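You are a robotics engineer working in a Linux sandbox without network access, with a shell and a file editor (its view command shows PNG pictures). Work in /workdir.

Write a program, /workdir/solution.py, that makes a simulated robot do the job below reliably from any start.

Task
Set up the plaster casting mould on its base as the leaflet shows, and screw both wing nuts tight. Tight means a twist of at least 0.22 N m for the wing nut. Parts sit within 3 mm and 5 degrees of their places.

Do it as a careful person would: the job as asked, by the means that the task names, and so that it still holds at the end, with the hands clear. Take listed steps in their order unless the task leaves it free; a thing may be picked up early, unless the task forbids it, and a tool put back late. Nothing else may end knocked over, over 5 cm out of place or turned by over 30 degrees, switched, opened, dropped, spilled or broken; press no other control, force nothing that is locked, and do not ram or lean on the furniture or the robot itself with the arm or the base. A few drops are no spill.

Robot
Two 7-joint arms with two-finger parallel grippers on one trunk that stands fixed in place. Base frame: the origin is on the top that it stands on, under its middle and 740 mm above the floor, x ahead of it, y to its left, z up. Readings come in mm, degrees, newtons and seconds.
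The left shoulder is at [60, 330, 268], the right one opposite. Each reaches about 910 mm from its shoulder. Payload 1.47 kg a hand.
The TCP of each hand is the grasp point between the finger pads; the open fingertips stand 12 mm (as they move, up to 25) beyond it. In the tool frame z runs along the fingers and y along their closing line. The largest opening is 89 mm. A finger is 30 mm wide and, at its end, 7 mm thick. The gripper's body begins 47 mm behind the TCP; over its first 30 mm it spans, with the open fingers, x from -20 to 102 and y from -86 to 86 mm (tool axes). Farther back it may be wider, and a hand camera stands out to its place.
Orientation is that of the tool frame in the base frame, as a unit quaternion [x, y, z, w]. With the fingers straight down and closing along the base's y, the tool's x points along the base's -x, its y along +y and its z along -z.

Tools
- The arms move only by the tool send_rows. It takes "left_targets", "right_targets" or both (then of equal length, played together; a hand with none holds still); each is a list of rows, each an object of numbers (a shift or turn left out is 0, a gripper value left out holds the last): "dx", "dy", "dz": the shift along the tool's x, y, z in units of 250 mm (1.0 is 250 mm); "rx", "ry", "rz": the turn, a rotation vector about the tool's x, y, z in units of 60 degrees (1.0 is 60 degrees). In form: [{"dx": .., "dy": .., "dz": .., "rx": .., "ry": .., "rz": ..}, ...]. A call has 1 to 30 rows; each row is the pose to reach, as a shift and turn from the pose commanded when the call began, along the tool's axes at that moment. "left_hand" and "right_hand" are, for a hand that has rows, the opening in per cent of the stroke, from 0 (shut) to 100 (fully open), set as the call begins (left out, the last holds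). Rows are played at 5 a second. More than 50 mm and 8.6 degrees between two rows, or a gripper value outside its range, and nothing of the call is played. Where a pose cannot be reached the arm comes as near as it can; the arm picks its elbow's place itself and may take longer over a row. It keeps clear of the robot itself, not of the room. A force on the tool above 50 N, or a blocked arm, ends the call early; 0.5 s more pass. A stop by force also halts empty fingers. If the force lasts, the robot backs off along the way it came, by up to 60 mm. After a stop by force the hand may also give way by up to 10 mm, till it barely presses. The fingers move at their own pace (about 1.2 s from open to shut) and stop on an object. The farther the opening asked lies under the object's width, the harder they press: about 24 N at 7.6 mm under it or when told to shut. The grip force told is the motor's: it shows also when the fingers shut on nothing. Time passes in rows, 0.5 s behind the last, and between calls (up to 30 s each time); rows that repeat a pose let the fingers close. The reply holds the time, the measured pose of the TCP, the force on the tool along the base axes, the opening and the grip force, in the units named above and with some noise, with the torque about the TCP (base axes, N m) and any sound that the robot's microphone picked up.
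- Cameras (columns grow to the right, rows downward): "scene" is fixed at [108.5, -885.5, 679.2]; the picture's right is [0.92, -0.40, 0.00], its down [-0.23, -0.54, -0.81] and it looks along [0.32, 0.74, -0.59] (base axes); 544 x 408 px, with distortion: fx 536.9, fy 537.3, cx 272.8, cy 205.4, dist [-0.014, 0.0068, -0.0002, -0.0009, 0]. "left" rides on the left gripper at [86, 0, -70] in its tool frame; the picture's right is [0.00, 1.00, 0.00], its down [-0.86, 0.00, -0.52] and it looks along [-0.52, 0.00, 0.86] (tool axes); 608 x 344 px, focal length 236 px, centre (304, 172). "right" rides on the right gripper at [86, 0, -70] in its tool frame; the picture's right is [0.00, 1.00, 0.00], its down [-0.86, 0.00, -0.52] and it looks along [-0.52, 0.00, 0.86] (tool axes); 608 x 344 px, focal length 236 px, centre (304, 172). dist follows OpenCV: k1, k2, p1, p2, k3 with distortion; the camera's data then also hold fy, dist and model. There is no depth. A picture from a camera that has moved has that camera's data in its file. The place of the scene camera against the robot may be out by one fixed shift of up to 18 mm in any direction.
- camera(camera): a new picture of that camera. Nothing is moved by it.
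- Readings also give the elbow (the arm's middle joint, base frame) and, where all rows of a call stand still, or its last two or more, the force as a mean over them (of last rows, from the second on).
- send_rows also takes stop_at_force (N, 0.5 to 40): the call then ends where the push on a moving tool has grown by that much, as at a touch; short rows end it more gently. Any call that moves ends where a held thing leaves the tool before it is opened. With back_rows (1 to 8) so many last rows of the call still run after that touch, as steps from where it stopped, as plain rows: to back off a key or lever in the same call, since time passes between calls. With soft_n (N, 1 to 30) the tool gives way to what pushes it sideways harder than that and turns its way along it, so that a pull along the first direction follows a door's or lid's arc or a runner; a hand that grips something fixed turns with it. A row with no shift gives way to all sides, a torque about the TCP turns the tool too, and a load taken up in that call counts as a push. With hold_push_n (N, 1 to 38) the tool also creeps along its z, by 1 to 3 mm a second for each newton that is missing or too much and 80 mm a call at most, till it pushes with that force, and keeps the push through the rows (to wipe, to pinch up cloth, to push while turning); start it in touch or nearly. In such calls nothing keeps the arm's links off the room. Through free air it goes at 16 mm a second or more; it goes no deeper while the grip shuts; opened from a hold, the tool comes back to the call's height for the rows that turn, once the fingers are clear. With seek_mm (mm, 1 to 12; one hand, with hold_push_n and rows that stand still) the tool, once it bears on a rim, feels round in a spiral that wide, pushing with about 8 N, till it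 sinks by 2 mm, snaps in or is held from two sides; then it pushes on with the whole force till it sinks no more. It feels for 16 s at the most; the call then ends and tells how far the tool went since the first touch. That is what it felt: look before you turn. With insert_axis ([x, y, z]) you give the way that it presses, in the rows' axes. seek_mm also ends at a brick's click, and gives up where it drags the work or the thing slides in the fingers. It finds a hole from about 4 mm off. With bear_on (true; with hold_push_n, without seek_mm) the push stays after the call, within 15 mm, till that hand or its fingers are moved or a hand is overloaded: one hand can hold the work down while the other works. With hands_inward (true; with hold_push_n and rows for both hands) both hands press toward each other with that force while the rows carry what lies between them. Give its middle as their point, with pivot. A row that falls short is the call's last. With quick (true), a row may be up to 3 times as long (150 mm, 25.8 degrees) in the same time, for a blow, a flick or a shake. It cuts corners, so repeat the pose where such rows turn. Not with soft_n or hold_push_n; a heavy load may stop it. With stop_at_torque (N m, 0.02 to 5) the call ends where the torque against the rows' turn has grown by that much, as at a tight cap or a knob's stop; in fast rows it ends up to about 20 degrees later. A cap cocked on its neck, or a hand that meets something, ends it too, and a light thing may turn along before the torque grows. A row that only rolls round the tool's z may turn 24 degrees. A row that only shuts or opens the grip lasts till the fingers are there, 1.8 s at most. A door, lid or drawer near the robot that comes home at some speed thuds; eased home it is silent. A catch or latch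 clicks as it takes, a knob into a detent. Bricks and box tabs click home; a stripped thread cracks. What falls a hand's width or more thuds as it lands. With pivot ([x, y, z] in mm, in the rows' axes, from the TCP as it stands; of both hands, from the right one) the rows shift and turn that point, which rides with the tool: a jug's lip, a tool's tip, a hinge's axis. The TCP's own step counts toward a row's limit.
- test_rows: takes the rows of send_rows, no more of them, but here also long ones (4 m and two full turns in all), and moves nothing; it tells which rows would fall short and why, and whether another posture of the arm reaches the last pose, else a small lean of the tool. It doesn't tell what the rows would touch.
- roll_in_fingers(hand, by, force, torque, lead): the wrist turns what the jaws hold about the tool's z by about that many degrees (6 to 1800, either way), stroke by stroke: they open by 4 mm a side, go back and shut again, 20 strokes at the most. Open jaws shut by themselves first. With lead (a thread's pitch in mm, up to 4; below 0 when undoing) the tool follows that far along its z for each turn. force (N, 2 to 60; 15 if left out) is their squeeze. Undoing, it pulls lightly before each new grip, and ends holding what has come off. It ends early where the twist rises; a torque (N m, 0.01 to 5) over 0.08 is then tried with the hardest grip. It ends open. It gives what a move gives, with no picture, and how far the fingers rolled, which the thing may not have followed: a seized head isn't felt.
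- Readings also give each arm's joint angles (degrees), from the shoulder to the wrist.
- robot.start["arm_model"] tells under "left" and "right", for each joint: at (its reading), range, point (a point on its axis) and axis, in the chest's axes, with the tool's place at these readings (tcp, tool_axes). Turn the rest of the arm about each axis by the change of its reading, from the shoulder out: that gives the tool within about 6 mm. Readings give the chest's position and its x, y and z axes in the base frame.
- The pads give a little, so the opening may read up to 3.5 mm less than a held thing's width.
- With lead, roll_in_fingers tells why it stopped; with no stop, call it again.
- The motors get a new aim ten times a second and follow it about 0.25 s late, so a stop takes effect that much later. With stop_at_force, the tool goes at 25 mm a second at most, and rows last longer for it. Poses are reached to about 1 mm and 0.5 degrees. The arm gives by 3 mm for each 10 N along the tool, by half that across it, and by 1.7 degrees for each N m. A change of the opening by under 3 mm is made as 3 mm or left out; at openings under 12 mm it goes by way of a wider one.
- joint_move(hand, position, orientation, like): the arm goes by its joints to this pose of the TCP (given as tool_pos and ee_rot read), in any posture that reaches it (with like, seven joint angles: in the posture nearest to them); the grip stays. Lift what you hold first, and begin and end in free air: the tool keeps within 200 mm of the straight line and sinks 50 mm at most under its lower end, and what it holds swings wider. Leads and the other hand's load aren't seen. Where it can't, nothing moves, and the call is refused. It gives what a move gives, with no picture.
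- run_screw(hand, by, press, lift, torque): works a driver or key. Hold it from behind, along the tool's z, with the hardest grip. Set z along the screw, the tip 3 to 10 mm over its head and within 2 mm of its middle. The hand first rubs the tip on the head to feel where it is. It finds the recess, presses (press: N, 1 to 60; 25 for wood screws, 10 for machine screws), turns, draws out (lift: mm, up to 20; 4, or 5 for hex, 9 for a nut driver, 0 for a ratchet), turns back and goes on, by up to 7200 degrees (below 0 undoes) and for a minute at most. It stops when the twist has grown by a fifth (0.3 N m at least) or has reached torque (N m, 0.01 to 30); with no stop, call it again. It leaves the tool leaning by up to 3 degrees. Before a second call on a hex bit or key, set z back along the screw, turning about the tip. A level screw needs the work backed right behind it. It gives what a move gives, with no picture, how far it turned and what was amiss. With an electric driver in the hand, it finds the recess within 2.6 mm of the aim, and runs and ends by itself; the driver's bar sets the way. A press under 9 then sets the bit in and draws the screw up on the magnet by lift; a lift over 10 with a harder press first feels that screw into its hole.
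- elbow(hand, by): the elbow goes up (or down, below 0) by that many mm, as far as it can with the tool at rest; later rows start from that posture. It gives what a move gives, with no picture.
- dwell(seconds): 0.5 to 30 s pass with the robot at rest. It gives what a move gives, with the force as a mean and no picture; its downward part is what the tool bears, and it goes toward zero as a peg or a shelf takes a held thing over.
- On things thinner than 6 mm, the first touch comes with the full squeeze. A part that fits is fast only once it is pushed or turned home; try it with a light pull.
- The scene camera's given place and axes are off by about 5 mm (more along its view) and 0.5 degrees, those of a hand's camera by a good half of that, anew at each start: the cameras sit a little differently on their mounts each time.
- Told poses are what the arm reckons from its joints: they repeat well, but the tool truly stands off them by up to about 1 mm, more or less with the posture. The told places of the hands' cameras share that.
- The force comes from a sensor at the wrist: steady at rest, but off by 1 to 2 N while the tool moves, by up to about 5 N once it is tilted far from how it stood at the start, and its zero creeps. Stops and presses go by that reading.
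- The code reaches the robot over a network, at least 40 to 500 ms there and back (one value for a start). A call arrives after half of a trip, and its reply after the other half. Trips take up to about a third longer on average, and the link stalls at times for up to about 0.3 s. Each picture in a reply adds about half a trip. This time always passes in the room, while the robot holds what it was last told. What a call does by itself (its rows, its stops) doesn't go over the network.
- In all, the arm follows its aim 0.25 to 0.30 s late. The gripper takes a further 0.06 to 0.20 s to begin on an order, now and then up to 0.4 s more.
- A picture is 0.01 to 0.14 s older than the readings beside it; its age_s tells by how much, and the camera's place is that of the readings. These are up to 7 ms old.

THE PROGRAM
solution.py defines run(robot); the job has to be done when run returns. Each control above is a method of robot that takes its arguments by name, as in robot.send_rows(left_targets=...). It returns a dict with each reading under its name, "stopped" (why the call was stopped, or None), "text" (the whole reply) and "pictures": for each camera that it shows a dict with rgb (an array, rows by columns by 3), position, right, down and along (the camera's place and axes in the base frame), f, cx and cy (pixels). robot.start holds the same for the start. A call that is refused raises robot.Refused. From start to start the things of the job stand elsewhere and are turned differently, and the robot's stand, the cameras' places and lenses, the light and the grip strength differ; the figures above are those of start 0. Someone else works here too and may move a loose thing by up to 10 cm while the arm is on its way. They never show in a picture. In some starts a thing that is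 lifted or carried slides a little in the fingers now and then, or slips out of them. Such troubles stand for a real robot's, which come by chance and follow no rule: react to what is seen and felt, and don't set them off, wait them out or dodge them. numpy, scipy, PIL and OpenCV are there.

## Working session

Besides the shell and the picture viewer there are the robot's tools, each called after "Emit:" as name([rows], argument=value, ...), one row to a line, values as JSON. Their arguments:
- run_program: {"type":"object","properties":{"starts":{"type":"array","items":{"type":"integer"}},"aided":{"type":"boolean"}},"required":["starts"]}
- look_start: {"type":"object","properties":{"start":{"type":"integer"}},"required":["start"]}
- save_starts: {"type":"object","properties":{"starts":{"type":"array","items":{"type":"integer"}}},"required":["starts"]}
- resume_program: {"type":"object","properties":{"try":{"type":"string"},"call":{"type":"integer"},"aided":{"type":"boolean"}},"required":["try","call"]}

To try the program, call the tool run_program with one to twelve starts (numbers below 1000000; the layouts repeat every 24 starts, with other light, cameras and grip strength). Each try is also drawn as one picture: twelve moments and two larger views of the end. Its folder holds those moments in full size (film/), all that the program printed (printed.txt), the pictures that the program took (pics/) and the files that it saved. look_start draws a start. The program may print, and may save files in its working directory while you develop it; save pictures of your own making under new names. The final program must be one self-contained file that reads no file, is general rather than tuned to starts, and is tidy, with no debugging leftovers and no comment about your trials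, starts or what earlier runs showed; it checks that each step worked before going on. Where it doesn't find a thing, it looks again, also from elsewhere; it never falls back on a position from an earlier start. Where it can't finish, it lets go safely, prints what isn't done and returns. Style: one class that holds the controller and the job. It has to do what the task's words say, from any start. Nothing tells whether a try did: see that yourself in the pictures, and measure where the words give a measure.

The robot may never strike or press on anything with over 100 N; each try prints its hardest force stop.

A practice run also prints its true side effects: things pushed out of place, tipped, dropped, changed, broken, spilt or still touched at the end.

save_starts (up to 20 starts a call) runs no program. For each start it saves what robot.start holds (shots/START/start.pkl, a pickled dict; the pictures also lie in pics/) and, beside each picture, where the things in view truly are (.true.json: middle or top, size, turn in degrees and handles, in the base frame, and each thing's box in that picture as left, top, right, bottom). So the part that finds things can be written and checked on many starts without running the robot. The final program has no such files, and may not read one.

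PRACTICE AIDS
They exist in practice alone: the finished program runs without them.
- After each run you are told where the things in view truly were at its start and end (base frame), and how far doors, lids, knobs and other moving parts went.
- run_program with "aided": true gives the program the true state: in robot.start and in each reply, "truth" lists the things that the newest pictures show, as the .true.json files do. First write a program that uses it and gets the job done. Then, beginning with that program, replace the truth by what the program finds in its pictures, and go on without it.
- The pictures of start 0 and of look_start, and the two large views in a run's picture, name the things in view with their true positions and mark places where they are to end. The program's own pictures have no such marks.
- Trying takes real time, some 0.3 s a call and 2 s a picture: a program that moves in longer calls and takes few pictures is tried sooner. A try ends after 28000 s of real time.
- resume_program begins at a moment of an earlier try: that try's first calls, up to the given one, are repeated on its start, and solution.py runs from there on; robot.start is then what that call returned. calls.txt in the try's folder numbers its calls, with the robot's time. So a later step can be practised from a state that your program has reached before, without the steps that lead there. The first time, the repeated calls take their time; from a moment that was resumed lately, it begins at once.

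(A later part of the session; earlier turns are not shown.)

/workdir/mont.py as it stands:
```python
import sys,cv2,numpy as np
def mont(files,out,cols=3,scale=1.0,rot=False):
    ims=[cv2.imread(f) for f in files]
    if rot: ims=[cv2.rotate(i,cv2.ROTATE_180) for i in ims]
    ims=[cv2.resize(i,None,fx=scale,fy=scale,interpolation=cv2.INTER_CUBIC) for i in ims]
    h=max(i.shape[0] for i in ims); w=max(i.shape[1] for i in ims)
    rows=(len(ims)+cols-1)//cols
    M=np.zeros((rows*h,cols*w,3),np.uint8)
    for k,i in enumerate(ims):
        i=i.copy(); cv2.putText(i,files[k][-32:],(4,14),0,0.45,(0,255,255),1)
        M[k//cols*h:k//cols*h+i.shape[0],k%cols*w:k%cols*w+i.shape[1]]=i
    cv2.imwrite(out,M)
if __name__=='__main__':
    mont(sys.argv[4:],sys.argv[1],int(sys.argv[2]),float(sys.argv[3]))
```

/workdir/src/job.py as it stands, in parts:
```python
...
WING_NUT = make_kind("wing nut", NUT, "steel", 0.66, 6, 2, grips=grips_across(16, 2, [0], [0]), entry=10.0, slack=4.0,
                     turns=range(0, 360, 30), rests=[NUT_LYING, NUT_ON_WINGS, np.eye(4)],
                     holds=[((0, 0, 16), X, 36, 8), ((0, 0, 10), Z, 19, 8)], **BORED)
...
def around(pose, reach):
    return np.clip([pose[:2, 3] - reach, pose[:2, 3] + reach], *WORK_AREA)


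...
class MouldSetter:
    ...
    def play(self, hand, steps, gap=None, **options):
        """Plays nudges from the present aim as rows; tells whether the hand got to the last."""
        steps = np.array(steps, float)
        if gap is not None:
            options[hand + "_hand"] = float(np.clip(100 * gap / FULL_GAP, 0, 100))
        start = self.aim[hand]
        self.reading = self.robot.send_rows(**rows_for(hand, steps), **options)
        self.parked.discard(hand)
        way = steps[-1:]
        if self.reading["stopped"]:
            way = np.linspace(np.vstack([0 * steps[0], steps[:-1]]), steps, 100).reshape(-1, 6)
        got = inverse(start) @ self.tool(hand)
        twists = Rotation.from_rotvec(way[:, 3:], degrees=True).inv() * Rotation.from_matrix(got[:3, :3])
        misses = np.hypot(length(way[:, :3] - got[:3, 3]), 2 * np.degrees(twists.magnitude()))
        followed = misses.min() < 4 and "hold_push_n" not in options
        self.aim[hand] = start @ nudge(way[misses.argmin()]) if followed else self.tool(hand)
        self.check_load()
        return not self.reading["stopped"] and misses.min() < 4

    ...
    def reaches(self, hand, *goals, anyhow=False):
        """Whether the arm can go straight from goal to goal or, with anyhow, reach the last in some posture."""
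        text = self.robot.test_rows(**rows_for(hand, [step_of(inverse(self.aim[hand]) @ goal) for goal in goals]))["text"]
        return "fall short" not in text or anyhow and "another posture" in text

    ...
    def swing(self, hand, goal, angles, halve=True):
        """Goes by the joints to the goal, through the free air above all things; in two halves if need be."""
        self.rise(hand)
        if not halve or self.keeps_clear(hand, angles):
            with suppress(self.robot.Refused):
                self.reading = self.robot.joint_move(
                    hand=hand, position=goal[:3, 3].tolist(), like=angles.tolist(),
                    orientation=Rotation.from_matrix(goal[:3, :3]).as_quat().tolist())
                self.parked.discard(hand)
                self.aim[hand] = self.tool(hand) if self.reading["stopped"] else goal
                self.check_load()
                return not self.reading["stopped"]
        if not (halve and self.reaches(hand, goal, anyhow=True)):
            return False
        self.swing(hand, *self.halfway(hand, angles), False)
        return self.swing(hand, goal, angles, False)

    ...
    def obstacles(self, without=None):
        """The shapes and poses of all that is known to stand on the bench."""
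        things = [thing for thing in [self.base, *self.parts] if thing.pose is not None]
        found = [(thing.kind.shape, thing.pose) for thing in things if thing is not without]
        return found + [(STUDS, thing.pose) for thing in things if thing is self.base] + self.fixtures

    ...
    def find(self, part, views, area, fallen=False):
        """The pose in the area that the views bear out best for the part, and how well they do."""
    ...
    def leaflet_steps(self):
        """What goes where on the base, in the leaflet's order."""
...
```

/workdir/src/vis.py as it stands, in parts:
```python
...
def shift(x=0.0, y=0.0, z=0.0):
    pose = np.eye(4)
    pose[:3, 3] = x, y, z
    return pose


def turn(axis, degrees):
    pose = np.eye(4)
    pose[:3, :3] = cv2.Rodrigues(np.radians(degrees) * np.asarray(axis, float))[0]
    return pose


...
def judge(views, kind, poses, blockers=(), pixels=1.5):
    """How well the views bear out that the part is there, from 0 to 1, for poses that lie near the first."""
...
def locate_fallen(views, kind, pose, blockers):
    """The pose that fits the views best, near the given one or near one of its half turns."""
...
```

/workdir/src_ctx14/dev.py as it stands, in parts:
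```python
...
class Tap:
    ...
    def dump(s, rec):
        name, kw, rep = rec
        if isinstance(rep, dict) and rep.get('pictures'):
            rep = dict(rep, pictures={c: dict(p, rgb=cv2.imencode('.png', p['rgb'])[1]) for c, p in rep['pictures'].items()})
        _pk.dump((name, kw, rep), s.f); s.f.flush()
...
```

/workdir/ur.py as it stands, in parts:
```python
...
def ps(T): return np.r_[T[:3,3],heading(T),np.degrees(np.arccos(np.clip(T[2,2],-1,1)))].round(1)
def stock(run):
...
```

```bash
cd /workdir; R=runs/069_start553; ls $R/pics | grep png | tr '\n' ' ' | sed 's/\.png//g'; echo; awk '{print $1":"$2":"$4}' $R/calls.txt | sed -n '440,1059p' | grep -v dwell | tr '\n' ' ' | sed 's/send_rows/s/g; s/joint_move/J/g; s/camera/C/g; s/test_rows/t/g' | cut -c1-7000
```

```text
000_left 000_right 000_scene 004_left 006_left 009_left 013_right 015_right 017_right 020_right 023_right 027_right 032_left 036_left 039_left 045_left 048_left 056_left 059_left 066_left 072_left 075_left 083_left 086_left 092_left 098_left 1001_right 1003_right 1005_right 1007_right 1009_right 1011_right 1013_right 1015_right 1017_right 1019_right 101_left 1021_right 1023_right 1025_right 1028_right 1030_right 1032_right 1034_right 1036_right 1038_right 1040_right 1042_right 1044_right 1046_right 1048_right 1050_right 1052_right 1054_right 1056_right 1058_right 1060_right 1062_right 1065_right 1067_right 1069_right 1071_right 1073_right 1075_right 1077_right 1079_right 1081_right 1083_right 1085_right 1087_right 1089_right 1091_right 1093_right 1095_right 1097_right 1099_right 109_left 1101_right 1103_right 1105_right 1107_right 1109_right 1112_right 1114_right 1116_right 1118_right 111_left 1120_right 1122_right 1124_right 118_left 124_left 126_left 134_left 136_left 145_left 151_left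 153_left 161_left 163_left 172_left 179_right 181_right 189_right 191_right 200_right 204_right 206_right 214_right 216_right 223_right 228_right 231_right 238_right 240_right 246_right 251_right 253_right 261_right 263_right 271_right 276_right 278_right 286_right 288_right 297_right 299_right 310_left 312_left 314_left 316_left 318_left 320_left 326_right 328_right 335_right 338_right 444_right 450_left 452_left 460_left 463_left 465_left 469_left 471_left 473_left 475_left 477_left 479_left 484_right 486_right 488_right 490_right 492_right 494_right 496_right 498_right 500_right 504_left 506_left 508_left 510_left 512_left 514_left 516_left 518_left 520_left 523_right 526_right 528_right 531_left 533_left 535_left 537_left 539_left 541_left 543_left 546_left 550_left 552_left 554_left 556_left 558_left 560_left 562_left 565_right 567_right 569_right 573_left 575_left 577_left 579_left 581_left 583_left 585_left 587_left 589_left 591_left 593_left 595_left 598_left 600_left 602_left 605_right 607_right 609_right 611_right 613_right 615_right 617_right 619_right 621_right 625_left 627_left 629_left 631_left 633_left 635_left 639_left 642_right 644_right 646_right 648_right 650_right 652_right 657_left 659_left 661_left 664_right 666_right 668_right 671_left 673_left 675_left 677_left 679_left 681_left 685_right 687_right 689_right 691_right 697_right 699_right 703_right 706_right 708_right 710_right 712_right 714_right 716_right 720_left 722_left 724_left 727_right 729_right 731_right 733_right 735_right 740_right 742_right 744_right 747_right 749_right 751_right 753_right 755_right 757_right 760_left 762_left 764_left 767_right 769_right 771_right 774_right 776_right 778_right 780_right 782_right 784_right 786_right 788_right 790_right 792_right 794_right 796_right 799_left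 801_left 803_left 807_right 809_right 811_right 813_right 815_right 817_right 819_right 821_right 823_right 825_right 827_right 829_right 832_right 834_right 836_right 839_left 841_left 843_left 846_right 848_right 850_right 852_right 854_right 856_right 858_right 860_right 862_right 865_right 867_right 869_right 871_right 873_right 875_right 879_right 881_right 888_right 890_right 896_right 902_right 917_right 919_right 921_right 923_right 925_right 927_right 931_right 933_right 941_right 943_right 946_right 948_right 950_right 952_right 954_right 956_right 958_right 960_right 962_right 964_right 966_right 968_right 970_right 972_right 974_right 976_right 978_right 980_right 982_right 984_right 986_right 988_right 991_right 993_right 995_right 997_right 999_right 
440:927.6:C 441:929.6:J 442:929.7:C 443:952.6:J 444:952.7:C 445:955.3:J 446:955.4:C 447:957.9:J 448:958.0:C 449:960.1:J 450:960.2:C 451:962.2:J 452:962.3:C 453:964.5:J 454:964.6:C 455:993.0:J 456:995.8:J 457:996.0:C 458:999.5:J 459:999.6:C 460:1001.2:J 461:1001.3:C 462:1003.9:J 463:1004.0:C 464:1006.4:J 465:1006.5:C 466:1012.5:J 467:1012.6:C 468:1027.9:J 469:1028.0:C 470:1031.7:J 471:1031.8:C 472:1036.7:J 473:1036.8:C 474:1040.8:J 475:1044.1:J 476:1044.2:C 477:1046.9:J 478:1047.0:C 479:1049.1:J 480:1049.2:C 481:1061.9:J 482:1064.7:J 483:1064.8:C 484:1068.4:J 485:1068.5:C 486:1070.5:J 487:1070.6:C 488:1072.7:J 489:1072.8:C 490:1075.3:J 491:1075.4:C 492:1081.4:J 493:1081.6:C 494:1099.8:J 495:1099.9:C 496:1103.5:J 497:1103.7:C 498:1103.9:t 499:1105.6:J 500:1107.2:J 501:1107.3:C 502:1109.0:J 503:1109.1:C 504:1114.9:J 505:1115.0:C 506:1117.3:J 507:1117.4:C 508:1138.8:J 509:1138.9:C 510:1141.1:J 511:1141.2:C 512:1144.2:J 513:1144.3:C 514:1148.7:J 515:1151.8:J 516:1152.0:C 517:1155.2:J 518:1155.3:C 519:1157.5:J 520:1157.6:C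 521:1176.7:J 522:1180.0:J 523:1180.1:C 524:1183.7:J 525:1183.8:C 526:1185.7:J 527:1185.8:C 528:1188.2:J 529:1188.3:C 530:1190.5:J 531:1190.7:C 532:1196.5:J 533:1196.6:C 534:1218.3:J 535:1218.4:C 536:1222.0:J 537:1222.1:C 538:1224.5:J 539:1224.7:C 540:1226.7:J 541:1226.8:C 542:1232.9:J 543:1233.0:C 544:1235.5:J 545:1235.5:C 546:1257.5:J 547:1257.7:C 548:1260.0:J 549:1260.2:C 550:1263.1:J 551:1263.2:C 552:1267.8:J 553:1270.0:J 554:1270.1:C 555:1272.2:J 556:1272.3:C 557:1274.1:J 558:1274.3:C 559:1293.4:J 560:1293.5:C 561:1296.9:J 562:1297.0:C 563:1299.0:J 564:1299.1:C 565:1301.1:J 566:1301.2:C 567:1303.5:J 568:1303.6:C 569:1309.5:J 570:1309.6:C 571:1337.7:J 572:1341.7:J 573:1341.8:C 574:1345.8:J 575:1346.0:C 576:1348.5:J 577:1348.6:C 578:1351.1:J 579:1351.2:C 580:1357.4:J 581:1357.5:C 582:1359.8:J 583:1359.9:C 584:1379.2:s 585:1381.8:J 586:1381.9:t 587:1382.1:C 588:1384.9:J 589:1387.9:J 590:1388.0:C 591:1391.6:J 592:1391.8:C 593:1393.7:J 594:1393.8:C 595:1395.9:J 596:1396.0:C 597:1401.7:J 598:1401.8:C 599:1404.1:J 600:1404.3:C 601:1435.7:J 602:1440.0:J 603:1441.5:s 604:1441.6:C 605:1443.7:J 606:1443.8:C 607:1449.8:J 608:1449.9:C 609:1453.3:J 610:1456.0:J 611:1456.1:C 612:1458.3:J 613:1458.4:C 614:1460.2:J 615:1460.3:C 616:1479.8:J 617:1483.8:J 618:1483.9:C 619:1487.6:J 620:1487.8:C 621:1489.7:J 622:1489.8:C 623:1492.1:J 624:1492.2:C 625:1497.9:J 626:1498.0:C 627:1500.4:J 628:1500.5:C 629:1523.9:J 630:1527.3:J 631:1527.4:C 632:1531.1:J 633:1531.2:C 634:1533.1:J 635:1533.2:C 636:1535.4:J 637:1535.5:C 638:1535.8:t 639:1539.1:J 640:1542.0:J 641:1542.1:C 642:1544.2:J 643:1544.3:C 644:1570.2:s 645:1575.2:J 646:1575.3:t 647:1575.4:C 648:1577.2:J 649:1578.6:s 650:1578.7:C 651:1582.4:J 652:1582.5:C 653:1584.5:J 654:1584.6:C 655:1587.2:J 656:1587.3:C 657:1593.2:J 658:1593.3:C 659:1595.6:J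 660:1595.7:C 661:1626.7:J 662:1630.5:J 663:1630.6:C 664:1637.6:J 665:1637.7:C 666:1643.6:J 667:1643.7:C 668:1646.4:J 669:1649.8:J 670:1649.9:C 671:1651.9:J 672:1652.0:C 673:1654.0:J 674:1654.1:C 675:1675.7:J 676:1675.8:C 677:1679.6:J 678:1679.8:C 679:1680.1:t 680:1683.2:J 681:1683.3:C 682:1685.6:J 683:1685.7:C 684:1691.1:J 685:1691.2:C 686:1717.5:J 687:1717.6:C 688:1721.3:J 689:1721.4:C 690:1723.5:J 691:1723.6:C 692:1726.0:J 693:1726.0:C 694:1731.7:J 695:1731.8:C 696:1734.0:J 697:1734.1:C 698:1763.5:J 699:1766.9:J 700:1767.0:C 701:1773.9:J 702:1774.1:C 703:1779.8:J 704:1779.9:C 705:1782.1:J 706:1786.8:J 707:1786.9:C 708:1793.8:J 709:1794.0:C 710:1801.2:J 711:1801.3:C 712:1816.5:J 713:1816.8:C 714:1820.4:J 715:1820.5:C 716:1822.6:J 717:1822.7:C 718:1825.1:J 719:1825.2:C 720:1830.8:J 721:1831.0:C 722:1833.1:J 723:1833.3:C 724:1854.5:J 725:1854.6:C 726:1859.7:J 727:1859.8:C 728:1862.1:J 729:1862.2:C 730:1868.1:J 731:1868.2:C 732:1870.6:J 733:1870.7:C 734:1872.7:J 735:1872.8:C 736:1897.6:J 737:1900.5:J 738:1900.6:C 739:1903.3:J 740:1903.4:C 741:1906.4:J 742:1906.5:C 743:1908.9:J 744:1913.0:J 745:1913.1:C 746:1920.3:J 747:1920.4:C 748:1927.6:J 749:1927.7:C 750:1954.1:J 751:1954.2:C 752:1959.2:J 753:1959.3:C 754:1961.7:J 755:1961.8:C 756:1967.7:J 757:1967.8:C 758:1970.3:J 759:1970.4:C 760:1972.4:J 761:1972.6:C 762:2003.1:J 763:2003.2:C 764:2008.6:J 765:2008.7:C 766:2011.2:J 767:2011.3:C 768:2017.3:J 769:2017.4:C 770:2019.6:J 771:2019.7:C 772:2021.7:J 773:2021.8:C 774:2051.0:J 775:2053.8:J 776:2053.9:C 777:2055.9:J 778:2056.0:C 779:2059.9:J 780:2060.1:C 781:2062.6:J 782:2066.4:J 783:2066.5:C 784:2068.3:J 785:2068.4:C 786:2070.9:J 787:2071.1:C 788:2092.2:J 789:2092.3:C 790:2097.7:J 791:2097.8:C 792:2100.4:J 793:2100.5:C 794:2106.6:J 795:2106.7:C 796:2108.9:J 797:2109.1:C 798:2111.1:J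 799:2111.2:C 800:2141.9:J 801:2142.0:C 802:2147.5:J 803:2147.6:C 804:2154.0:J 805:2154.2:C 806:2156.5:J 807:2156.6:C 808:2158.7:J 809:2158.8:C 810:2160.8:J 811:2160.9:C 812:2188.4:s 813:2192.4:J 814:2192.6:t 815:2192.7:C 816:2200.2:s 817:2200.3:C 818:2202.7:s 819:2206.0:s 820:2207.4:s 821:2209.7:s 822:2216.3:J 823:2216.4:t 824:2216.5:C 825:2222.1:s 826:2222.2:C 827:2225.4:s 828:2227.5:s 829:2229.0:s 830:2230.7:s 831:2231.6:s 832:2231.7:C 833:2234.9:s 834:2236.7:s 835:2238.2:s 836:2248.9:s 837:2249.8:s 838:2249.9:C 839:2253.2:s 840:2255.0:s 841:2256.5:s 842:2268.6:s 843:2272.2:s 844:2273.7:s 845:2276.2:s 846:2277.0:s 847:2278.7:s 848:2280.3:s 849:2281.8:s 850:2288.1:J 851:2289.6:s 852:2289.7:C 853:2295.4:J 854:2295.5:C 855:2301.4:J 856:2301.5:C 857:2303.9:J 858:2304.0:C 859:2306.0:J 860:2306.1:C 861:2308.2:J 862:2308.3:C 863:2336.2:s 864:2339.0:J 865:2339.1:t 866:2339.2:C 867:2345.4:s 868:2345.5:C 869:2347.4:s 870:2350.7:s 871:2352.4:s 872:2354.1:s 873:2356.0:s 874:2361.7:J 875:2363.1:s 876:2363.2:C 877:2369.3:J 878:2369.4:C 879:2375.4:J 880:2375.5:C 881:2377.6:J 882:2377.8:C 883:2379.7:J 884:2379.8:C 885:2381.9:J 886:2382.0:C 887:2410.0:J 888:2410.1:C 889:2412.7:J 890:2412.9:C 891:2415.6:J 892:2415.7:C 893:2417.8:J 894:2417.9:C 895:2419.9:J 896:2420.0:C 897:2422.2:J 898:2422.3:C 899:2449.5:J 900:2449.7:C 901:2452.3:J 902:2452.4:C 903:2455.0:J 904:2455.1:C 905:2457.2:J 906:2457.3:C 907:2459.3:J 908:2459.4:C 909:2461.8:J 910:2461.9:C 911:2486.1:J 912:2486.2:C 913:2489.1:J 914:2489.2:C 915:2491.4:J 916:2491.5:C 917:2493.5:J 918:2493.6:C 919:2495.7:J 920:2495.8:C 921:2498.5:J 922:2498.6:C 923:2526.6:J 924:2526.7:C 925:2529.9:J 926:2530.1:C 927:2532.2:J 928:2532.3:C 929:2534.3:J 930:2534.4:C 931:2536.6:J 932:2536.7:C 933:2542.6:J 934:2542.7:C 935:2574.1:J 936:2574.2:C 937:2577.7:J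 938:2577.8:C 939:2579.8:J 940:2579.9:C 941:2581.9:J 942:2582.0:C 943:2584.4:J 944:2584.5:C 945:2590.4:J 946:2590.5:C 947:2621.9:J 948:2622.0:C 949:2625.7:J 950:2625.8:C 951:2627.7:J 952:2627.8:C 953:2629.9:J 954:2630.0:C 955:2632.3:J 956:2632.4:C 957:2638.1:J 958:2638.2:C 959:2669.7:J 960:2669.8:C 961:2673.5:J 962:2673.6:C 963:2675.6:J 964:2675.7:C 965:2677.9:J 966:2678.0:C 967:2683.9:J 968:2684.0:C 969:2686.6:J 970:2686.7:C 971:2718.8:J 972:2718.9:C 973:2722.5:J 974:2722.6:C 975:2724.7:J 976:2724.7:C 977:2727.2:J 978:2727.3:C 979:2733.2:J 
```

View /workdir/runs/069_start553/film.png

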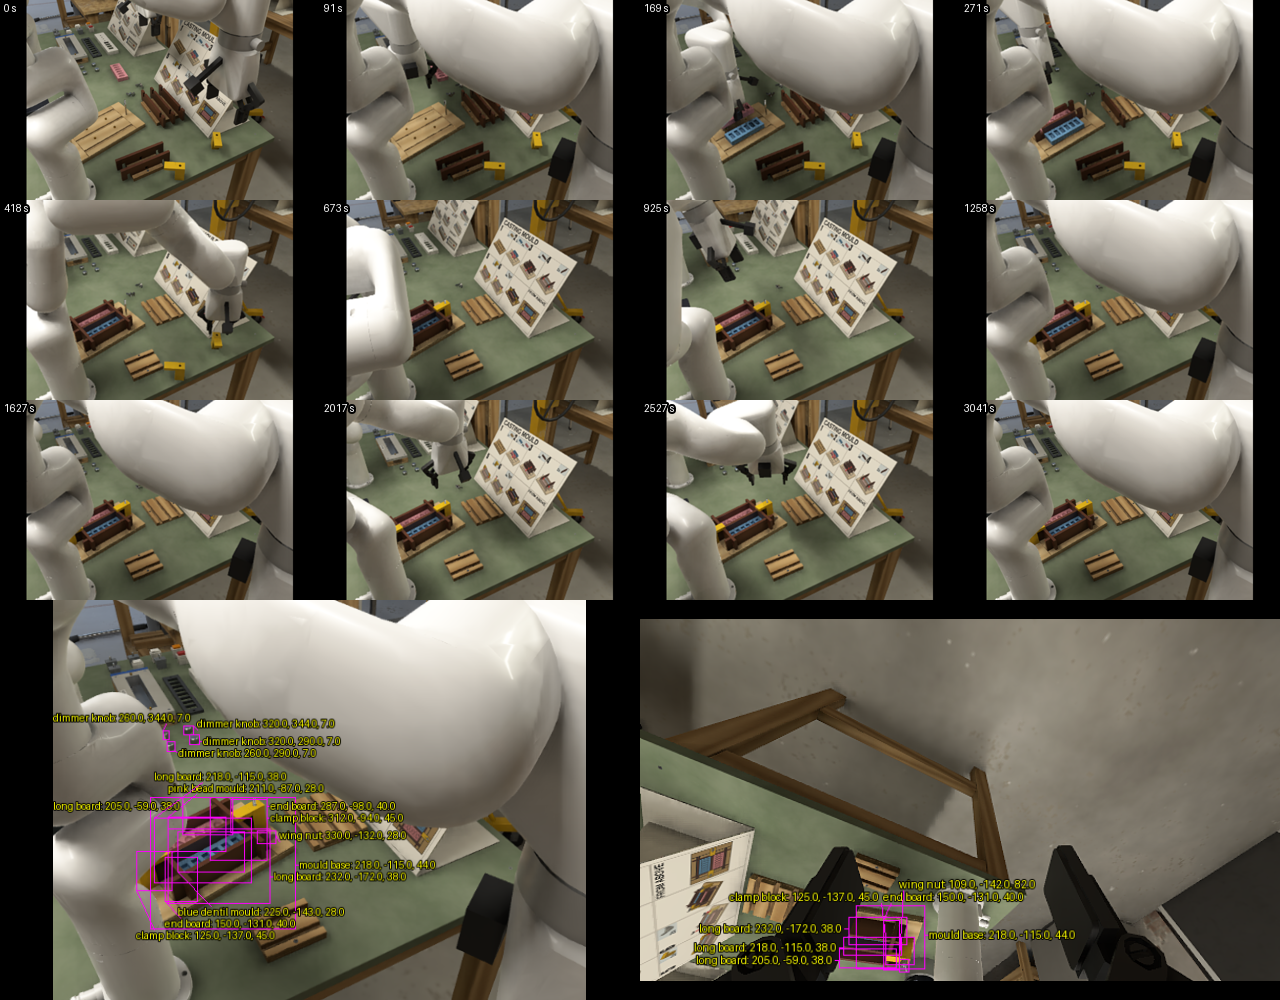

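```bash
cd /workdir; P=runs/069_start553/pics; python mont.py /tmp/a.png 3 0.9 $P/450_left.png $P/452_left.png $P/460_left.png $P/463_left.png $P/465_left.png $P/469_left.png $P/471_left.png $P/473_left.png $P/475_left.png $P/477_left.png $P/479_left.png $P/484_right.png; python mont.py /tmp/b.png 3 0.9 $P/865_right.png $P/873_right.png $P/879_right.png $P/881_right.png $P/888_right.png $P/890_right.png $P/896_right.png $P/902_right.png $P/917_right.png $P/931_right.png $P/933_right.png $P/943_right.png; sed -n '405,440p' runs/069_start553/calls.txt | awk '{printf "%s:%s:%s ", $1,$2,$4}'
```

```text
405:849.4:test_rows 406:849.5:camera 407:856.9:send_rows 408:857.0:camera 409:858.6:send_rows 410:861.9:send_rows 411:863.4:send_rows 412:865.4:send_rows 413:867.5:dwell 414:871.6:joint_move 415:873.6:send_rows 416:873.7:camera 417:877.1:joint_move 418:877.2:camera 419:879.3:joint_move 420:879.4:camera 421:879.5:test_rows 422:881.1:joint_move 423:882.7:joint_move 424:882.8:camera 425:884.8:joint_move 426:884.9:camera 427:891.0:joint_move 428:891.1:camera 429:908.2:joint_move 430:908.3:camera 431:911.5:joint_move 432:911.6:camera 433:916.3:joint_move 434:916.4:camera 435:920.0:joint_move 436:923.2:joint_move 437:924.9:send_rows 438:925.0:camera 439:927.5:joint_move 440:927.6:camera 
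```

View /tmp/a.png

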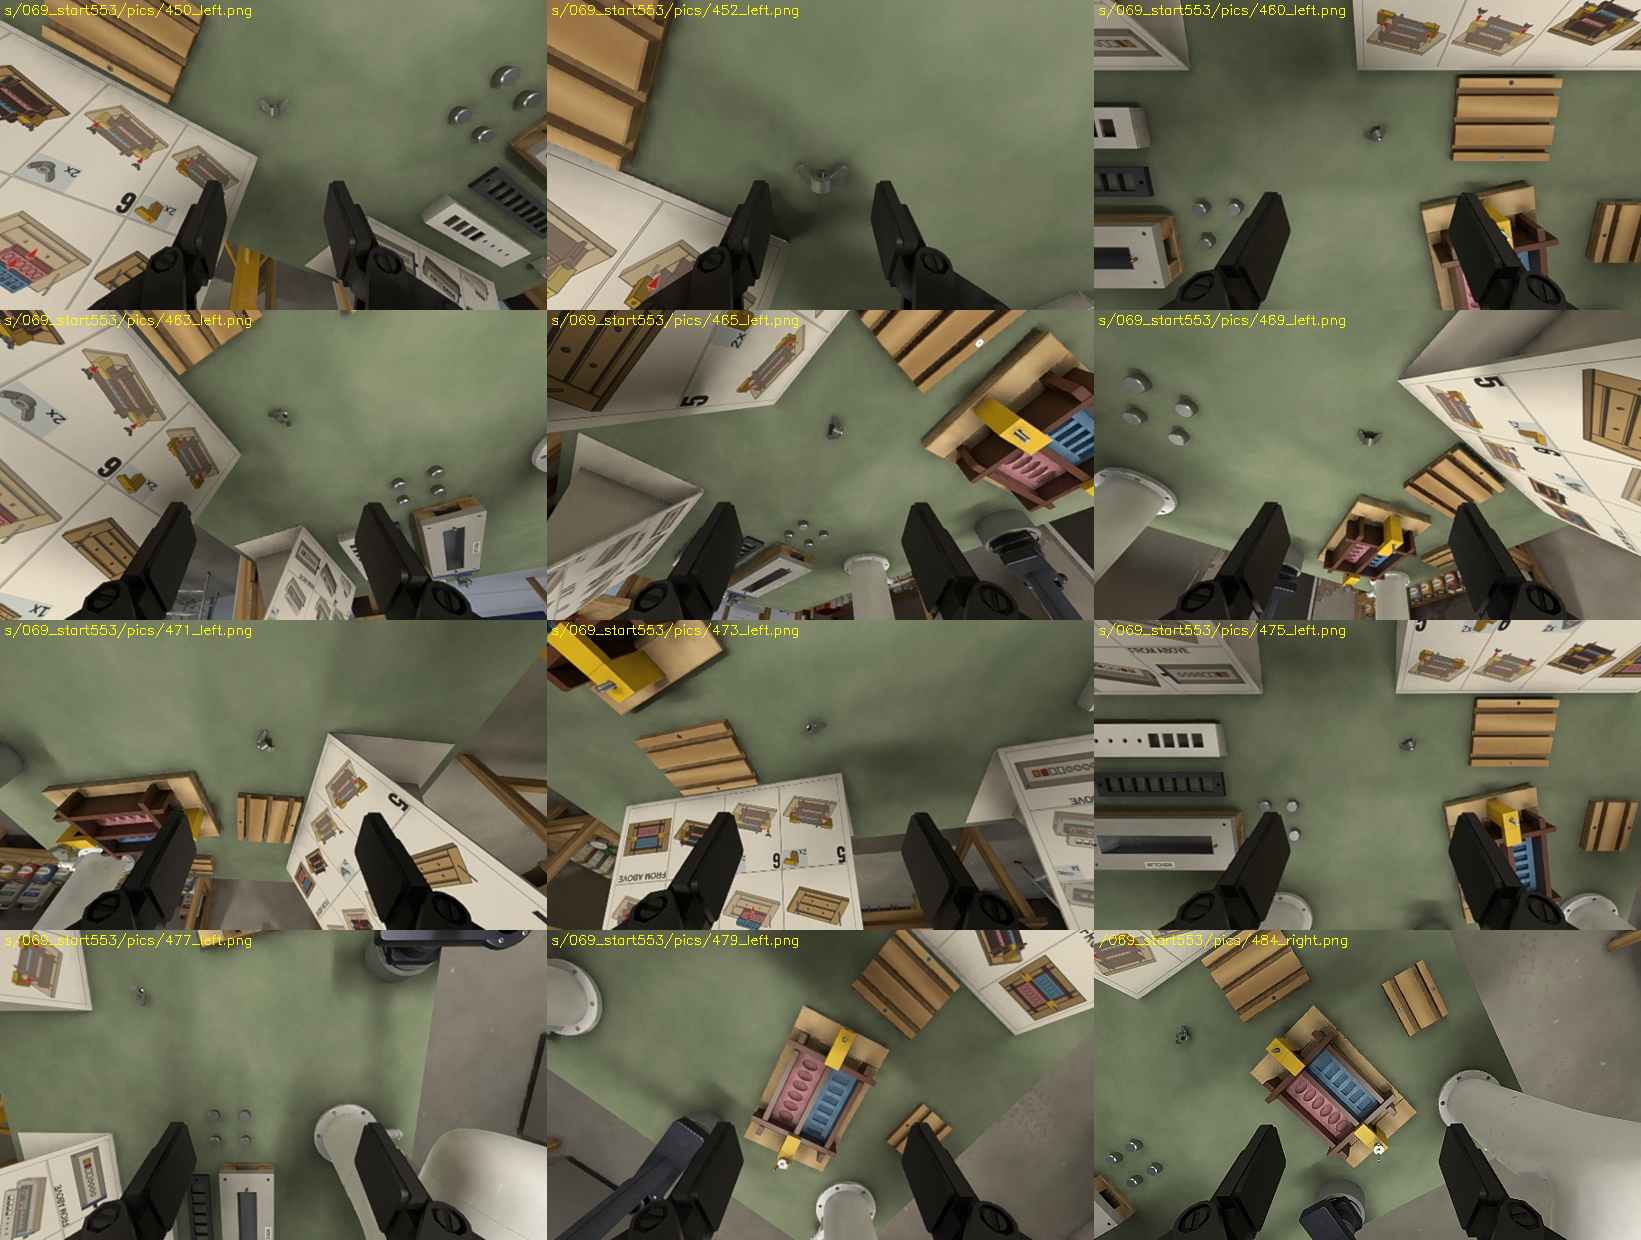

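View /tmp/b.png

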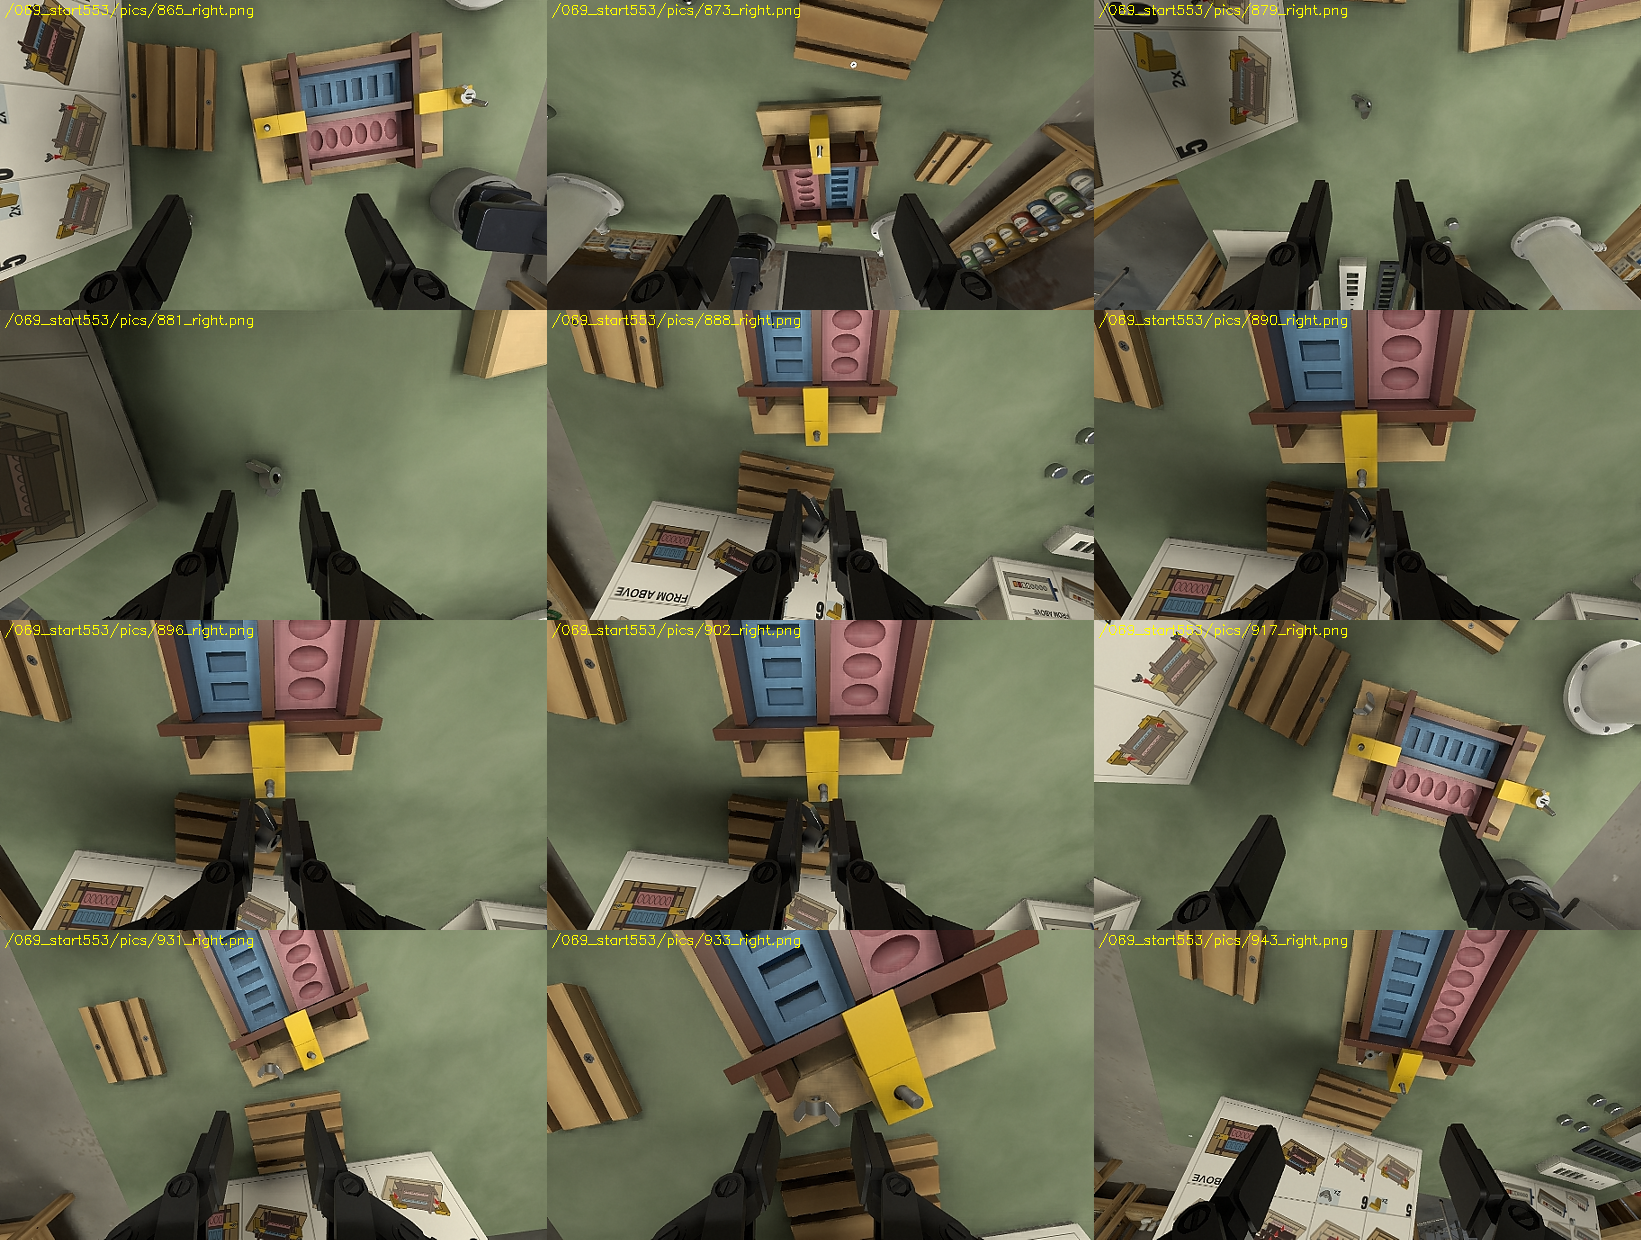

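```bash
cd /workdir; cat ur.py; cat /tmp/ed.py; ls src; cat build.py; ls *.py | tr '\n' ' '
```

```text
"""offline helper for runs without a log: job after take_stock, and views by picture number"""
import pickle, json, glob, os, sys, types
import numpy as np, cv2
src=''.join(open(f'/workdir/src/{p}.py').read() for p in ('vis','arm','job'))
exec(compile(src,'sol','exec'),globals())
np.set_printoptions(precision=2,suppress=True,linewidth=200)
def pics(run):
    fs=[f for f in glob.glob(f'runs/{run}/pics/*.png') if not os.path.basename(f).startswith('000')]
    return {int(os.path.basename(f).split('_')[0]):f for f in sorted(fs,key=lambda f:int(os.path.basename(f).split('_')[0]))}
def pic(f):
    d=json.load(open(f[:-4]+'.json')); d['rgb']=cv2.imread(f)[...,::-1].copy(); return d,f[:-4].split('_')[-1]
class Off(MouldSetter):
    def view(s,n,gap=FULL_GAP):
        p,hand=pic(s.files[n])
        if hand not in s.bench: s.bench[hand]=bench_colour([p,s.robot.start['pictures'][hand]])
        v=make_view(p,s.bench[hand],s.camera[hand],s.misfit[hand],gap); v.hand=hand; v.n=n; return v
    def views(s,a,b,gap=FULL_GAP): return [s.view(n,gap) for n in s.files if a<=n<=b]
    def look_at(s,hand,*a,**k):
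        n=s.queue[0]
        if hand not in s.files[n]: return []
        return [s.view(s.queue.pop(0))]
    def note(s,what,*a):
        if what=='find' and s.loud:
            part,poses,scores=a
            for i in np.argsort(scores)[::-1][:s.loud]: print('   ',part.kind.name,ps(poses[i]),'%.2f'%scores[i])
def ps(T): return np.r_[T[:3,3],heading(T),np.degrees(np.arccos(np.clip(T[2,2],-1,1)))].round(1)
def stock(run):
    start=pickle.load(open('shots/%s/start.pkl'%run.split('start')[1],'rb'))
    job=Off(Record(start=start)); job.files=pics(run); job.queue=list(job.files); job.loud=0
    c='/tmp/stock_%s.pk'%run
    names={id(v):k for k,v in globals().items() if k.isupper() and isinstance(v,Record)}
    if not os.path.exists(c):
        job.take_stock()
        pickle.dump((job.misfit,job.bench,[p.pose for p in [job.base,*job.parts]],[(names[id(a)],b) for a,b in job.fixtures]),open(c,'wb'))
    job.misfit,job.bench,poses,fx=pickle.load(open(c,'rb'))
    for p,(p.pose,) in zip([job.base,*job.parts],[(q,) for q in poses]): pass
    job.fixtures=[(globals()[a],b) for a,b in fx]; job.overview=[job.view(n) for n in list(job.files)[:6]]
    job.steps=job.leaflet_steps(); return job
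import re
def sub(path, a, b, n=1):
    s=open(path).read()
    assert s.count(a)>=1, ('missing', a[:70])
    assert n==0 or s.count(a)==n, ('count', s.count(a), a[:70])
    open(path,'w').write(s.replace(a,b))
V,J='/workdir/src/vis.py','/workdir/src/job.py'
arm.py
cfg.py
dev.py
job.py
main.py
main_survey.py
vis.py
x_nut.py
x_reach.py
x_ways.py
import re, sys
parts=['vis','arm','job']+sys.argv[1:]
text=''.join(open(f'src/{p}.py').read() for p in parts)
if len(sys.argv)==1:
    text=text.replace('\n    def note(self, *what):\n        pass\n','')
    text=re.sub(r'^ *self\.note\(.*\n','',text,flags=re.M)
open('solution.py','w').write(text)
build.py ex1.py ex2.py ex3.py ex4.py exh.py final_045.py final_054.py final_057.py final_065.py final_066.py fl.py lg.py lib0.py mk.py mk2.py mk3.py mk4.py mk5.py mk6.py mkstate.py mont.py overview.py pv.py rect.py rp.py solution.py t1.py t10.py t11.py t12.py t13.py t14.py t15.py t16.py t17.py t18.py t19.py t2.py t20.py t21.py t22.py t23.py t24.py t25.py t26.py t27.py t28.py t29.py t3.py t30.py t31.py t32.py t33.py t34.py t35.py t36.py t37.py t38.py t39.py t4.py t40.py t41.py t42.py t43.py t44.py t45.py t46.py t47.py t48.py t49.py t5.py t50.py t51.py t52.py t53.py t54.py t55.py t56.py t57.py t58.py t59.py t6.py t60.py t61.py t62.py t63.py t64.py t65.py t66.py t67.py t68.py t69.py t7.py t70.py t71.py t72.py t73.py t74.py t75.py t76.py t77.py t78.py t79.py t8.py t80.py t81.py t82.py t83.py t84.py t85.py t86.py t87.py t88.py t9.py tr.py tv.py u1.py u10.py u11.py u12.py u13.py u14.py u15.py u16.py u17.py u18.py u19.py u2.py u3.py u4.py u5.py u6.py u7.py u8.py u9.py ur.py 
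```

Emit:
save_starts(starts=[553,547])

```text
shots/553: start.pkl, pics/000_scene.true.json, pics/000_right.true.json, pics/000_left.true.json
shots/547: start.pkl, pics/000_scene.true.json, pics/000_right.true.json, pics/000_left.true.json
```

```bash
cd /workdir; cat > u20.py <<'E'
exec(open('ur.py').read())
job=stock('069_start553')
for p in job.parts: print(p.kind.name, None if p.pose is None else ps(p.pose))
# state: all seated
job.base.pose=shift(218,-115,0)@turn(Z,14)
job.steps=job.leaflet_steps()
nuts=[p for p in job.parts if p.kind is WING_NUT]
first=[p.pose for p in nuts]
for act,kind,seat in job.steps:
    p=[p for p in job.parts if p.kind is kind and p.seat is None][0]
    if kind is WING_NUT: continue
    p.seat=seat; p.pose=job.base.pose@seat
nuts[0].seat=shift(-113,0,72); nuts[0].pose=job.base.pose@nuts[0].seat
n=nuts[1]; n.pose=None; n.lost=shift(445,72,210)
job.loud=5
views=job.views(460,473)
pose,score=job.find(n,views,around(n.lost,170),True)
others=job.obstacles(n)
print(ps(pose),score)
for f in first:
  pose=locate_fallen(views,WING_NUT,f,others)
  print(ps(pose),judge(views,WING_NUT,[pose],others),judge(job.overview,WING_NUT,[pose],others))
pickle.dump((first,),open('/tmp/u20.pk','wb'))
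E
time python u20.py
```

```text
pink mould [403.6 217.6  -0.   87.3   0. ]
blue mould [115.5  84.5   0.    6.9   0. ]
long board [ 417.2 -114.9    6.    90.1    0. ]
long board [ 457.1 -115.     6.    90.     0. ]
long board [ 497.1 -115.     6.    89.9    0. ]
end board [ 280.  -304.1    6.1   -0.     0. ]
end board [ 280.1 -346.1    6.     0.     0. ]
clamp [ 358.6 -412.5    0.   147.9    0. ]
clamp [ 528.3 -363.9    0.  -121.1    0. ]
wing nut [384.2  24.6   8.1 164.7  89.9]
wing nut [453.7  78.4   8.  -57.   90.1]
    wing nut [321.  -86.2  77.7 177.   14.4] 0.59
    wing nut [319.5 -86.2  77.1 174.   16. ] 0.56
    wing nut [431.3  65.3  12.  118.4 121. ] 0.48
    wing nut [436.6  66.1  -0.  140.5   0. ] 0.46
    wing nut [327.6 -87.7  78.  164.    0. ] 0.44
[321.  -86.2  77.7 177.   14.4] 0.5865515662390444
[372.4  27.2   7.  -38.2  80.5] [0.02] [0.41]
[431.2  65.4  11.8 -61.8 121.6] [0.6] [0.42]
real	0m58.056s
user	1m0.141s
sys	0m1.602s
```

```bash
cd /workdir; R=runs/069_start547; ls $R/pics | grep png | sed 's/\.png//' | sort -n | tr '\n' ' ' | cut -c1-2200; echo; awk '{print $1":"$2":"$4}' $R/calls.txt | sed -n '75,300p' | tr '\n' ' ' | sed 's/send_rows/s/g; s/joint_move/J/g; s/camera/C/g; s/test_rows/t/g; s/dwell/DW/g; s/:[0-9.]*:/:/g'
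```

```text
000_left 000_right 000_scene 004_left 006_left 009_left 013_right 015_right 017_right 020_right 023_right 027_right 032_left 036_left 040_left 049_left 052_left 062_left 065_left 073_left 076_left 083_left 088_left 091_left 099_left 102_left 105_left 111_left 117_left 119_left 131_right 133_right 135_right 137_right 139_right 144_right 146_right 153_right 155_right 157_right 159_right 161_right 164_right 169_right 171_right 178_right 180_right 182_right 184_right 186_right 188_right 194_left 196_left 203_right 205_right 207_right 209_right 211_right 213_right 218_left 220_left 226_right 229_right 231_right 233_right 235_right 237_right 242_right 244_right 251_right 253_right 260_right 265_right 267_right 276_right 278_right 280_right 282_right 284_right 286_right 290_right 293_right 300_right 302_right 310_right 315_right 317_right 319_right 321_right 323_right 328_right 330_right 337_right 347_left 349_left 357_left 359_left 366_left 369_left 379_left 385_right 387_right 397_right 399_right 401_right 403_right 405_right 407_right 411_right 414_right 421_right 423_right 429_right 433_right 435_right 443_right 445_right 453_right 458_right 460_right 468_right 470_right 476_right 481_right 483_right 490_right 492_right 498_right 503_right 505_right 512_right 514_right 522_right 525_right 532_right 534_right 633_right 639_left 642_left 649_left 651_left 659_left 661_left 668_left 670_left 770_left 775_right 777_right 779_right 781_right 783_right 785_right 

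75:s 76:s 77:s 78:J 79:t 80:C 81:J 82:t 83:C 84:s 85:C 86:s 87:s 88:s 89:s 90:s 91:C 92:s 93:s 94:J 95:t 96:C 97:s 98:C 99:s 100:s 101:s 102:s 103:DW 104:s 105:J 106:J 107:s 108:C 109:J 110:C 111:J 112:C 113:J 114:C 115:J 116:C 117:s 118:J 119:t 120:C 121:s 122:C 123:s 124:s 125:s 126:J 127:s 128:C 129:J 130:C 131:J 132:C 133:J 134:C 135:J 136:C 137:J 138:C 139:s 140:J 141:t 142:C 143:s 144:C 145:s 146:s 147:s 148:J 149:s 150:C 151:J 152:C 153:J 154:C 155:J 156:C 157:J 158:C 159:J 160:C 161:s 162:J 163:J 164:t 165:C 166:s 167:C 168:s 169:s 170:s 171:J 172:J 173:C 174:J 175:C 176:J 177:C 178:J 179:C 180:J 181:C 182:J 183:C 184:J 185:J 186:t 187:C 188:s 189:C 190:s 191:s 192:s 193:J 194:J 195:C 196:J 197:C 198:J 199:C 200:J 201:C 202:J 203:C 204:J 205:C 206:s 207:J 208:t 209:C 210:s 211:C 212:s 213:s 214:s 215:s 216:J 217:t 218:C 219:s 220:C 221:s 222:s 223:s 224:s 225:s 226:C 227:s 228:s 229:J 230:t 231:C 232:s 233:C 234:s 235:s 236:s 237:s 238:s 239:J 240:s 241:C 242:J 243:C 244:J 245:C 246:J 247:C 248:J 249:C 250:J 251:C 252:s 253:J 254:t 255:C 256:s 257:C 258:s 259:s 260:s 261:s 262:J 263:t 264:C 265:s 266:C 267:s 268:s 269:s 270:s 271:s 272:s 273:s 274:C 275:s 276:J 277:s 278:C 279:J 280:C 281:J 282:C 283:J 284:C 285:J 286:C 287:s 288:J 289:t 290:C 291:s 292:C 293:s 294:s 295:s 296:s 297:J 298:J 299:C 300:s 
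```

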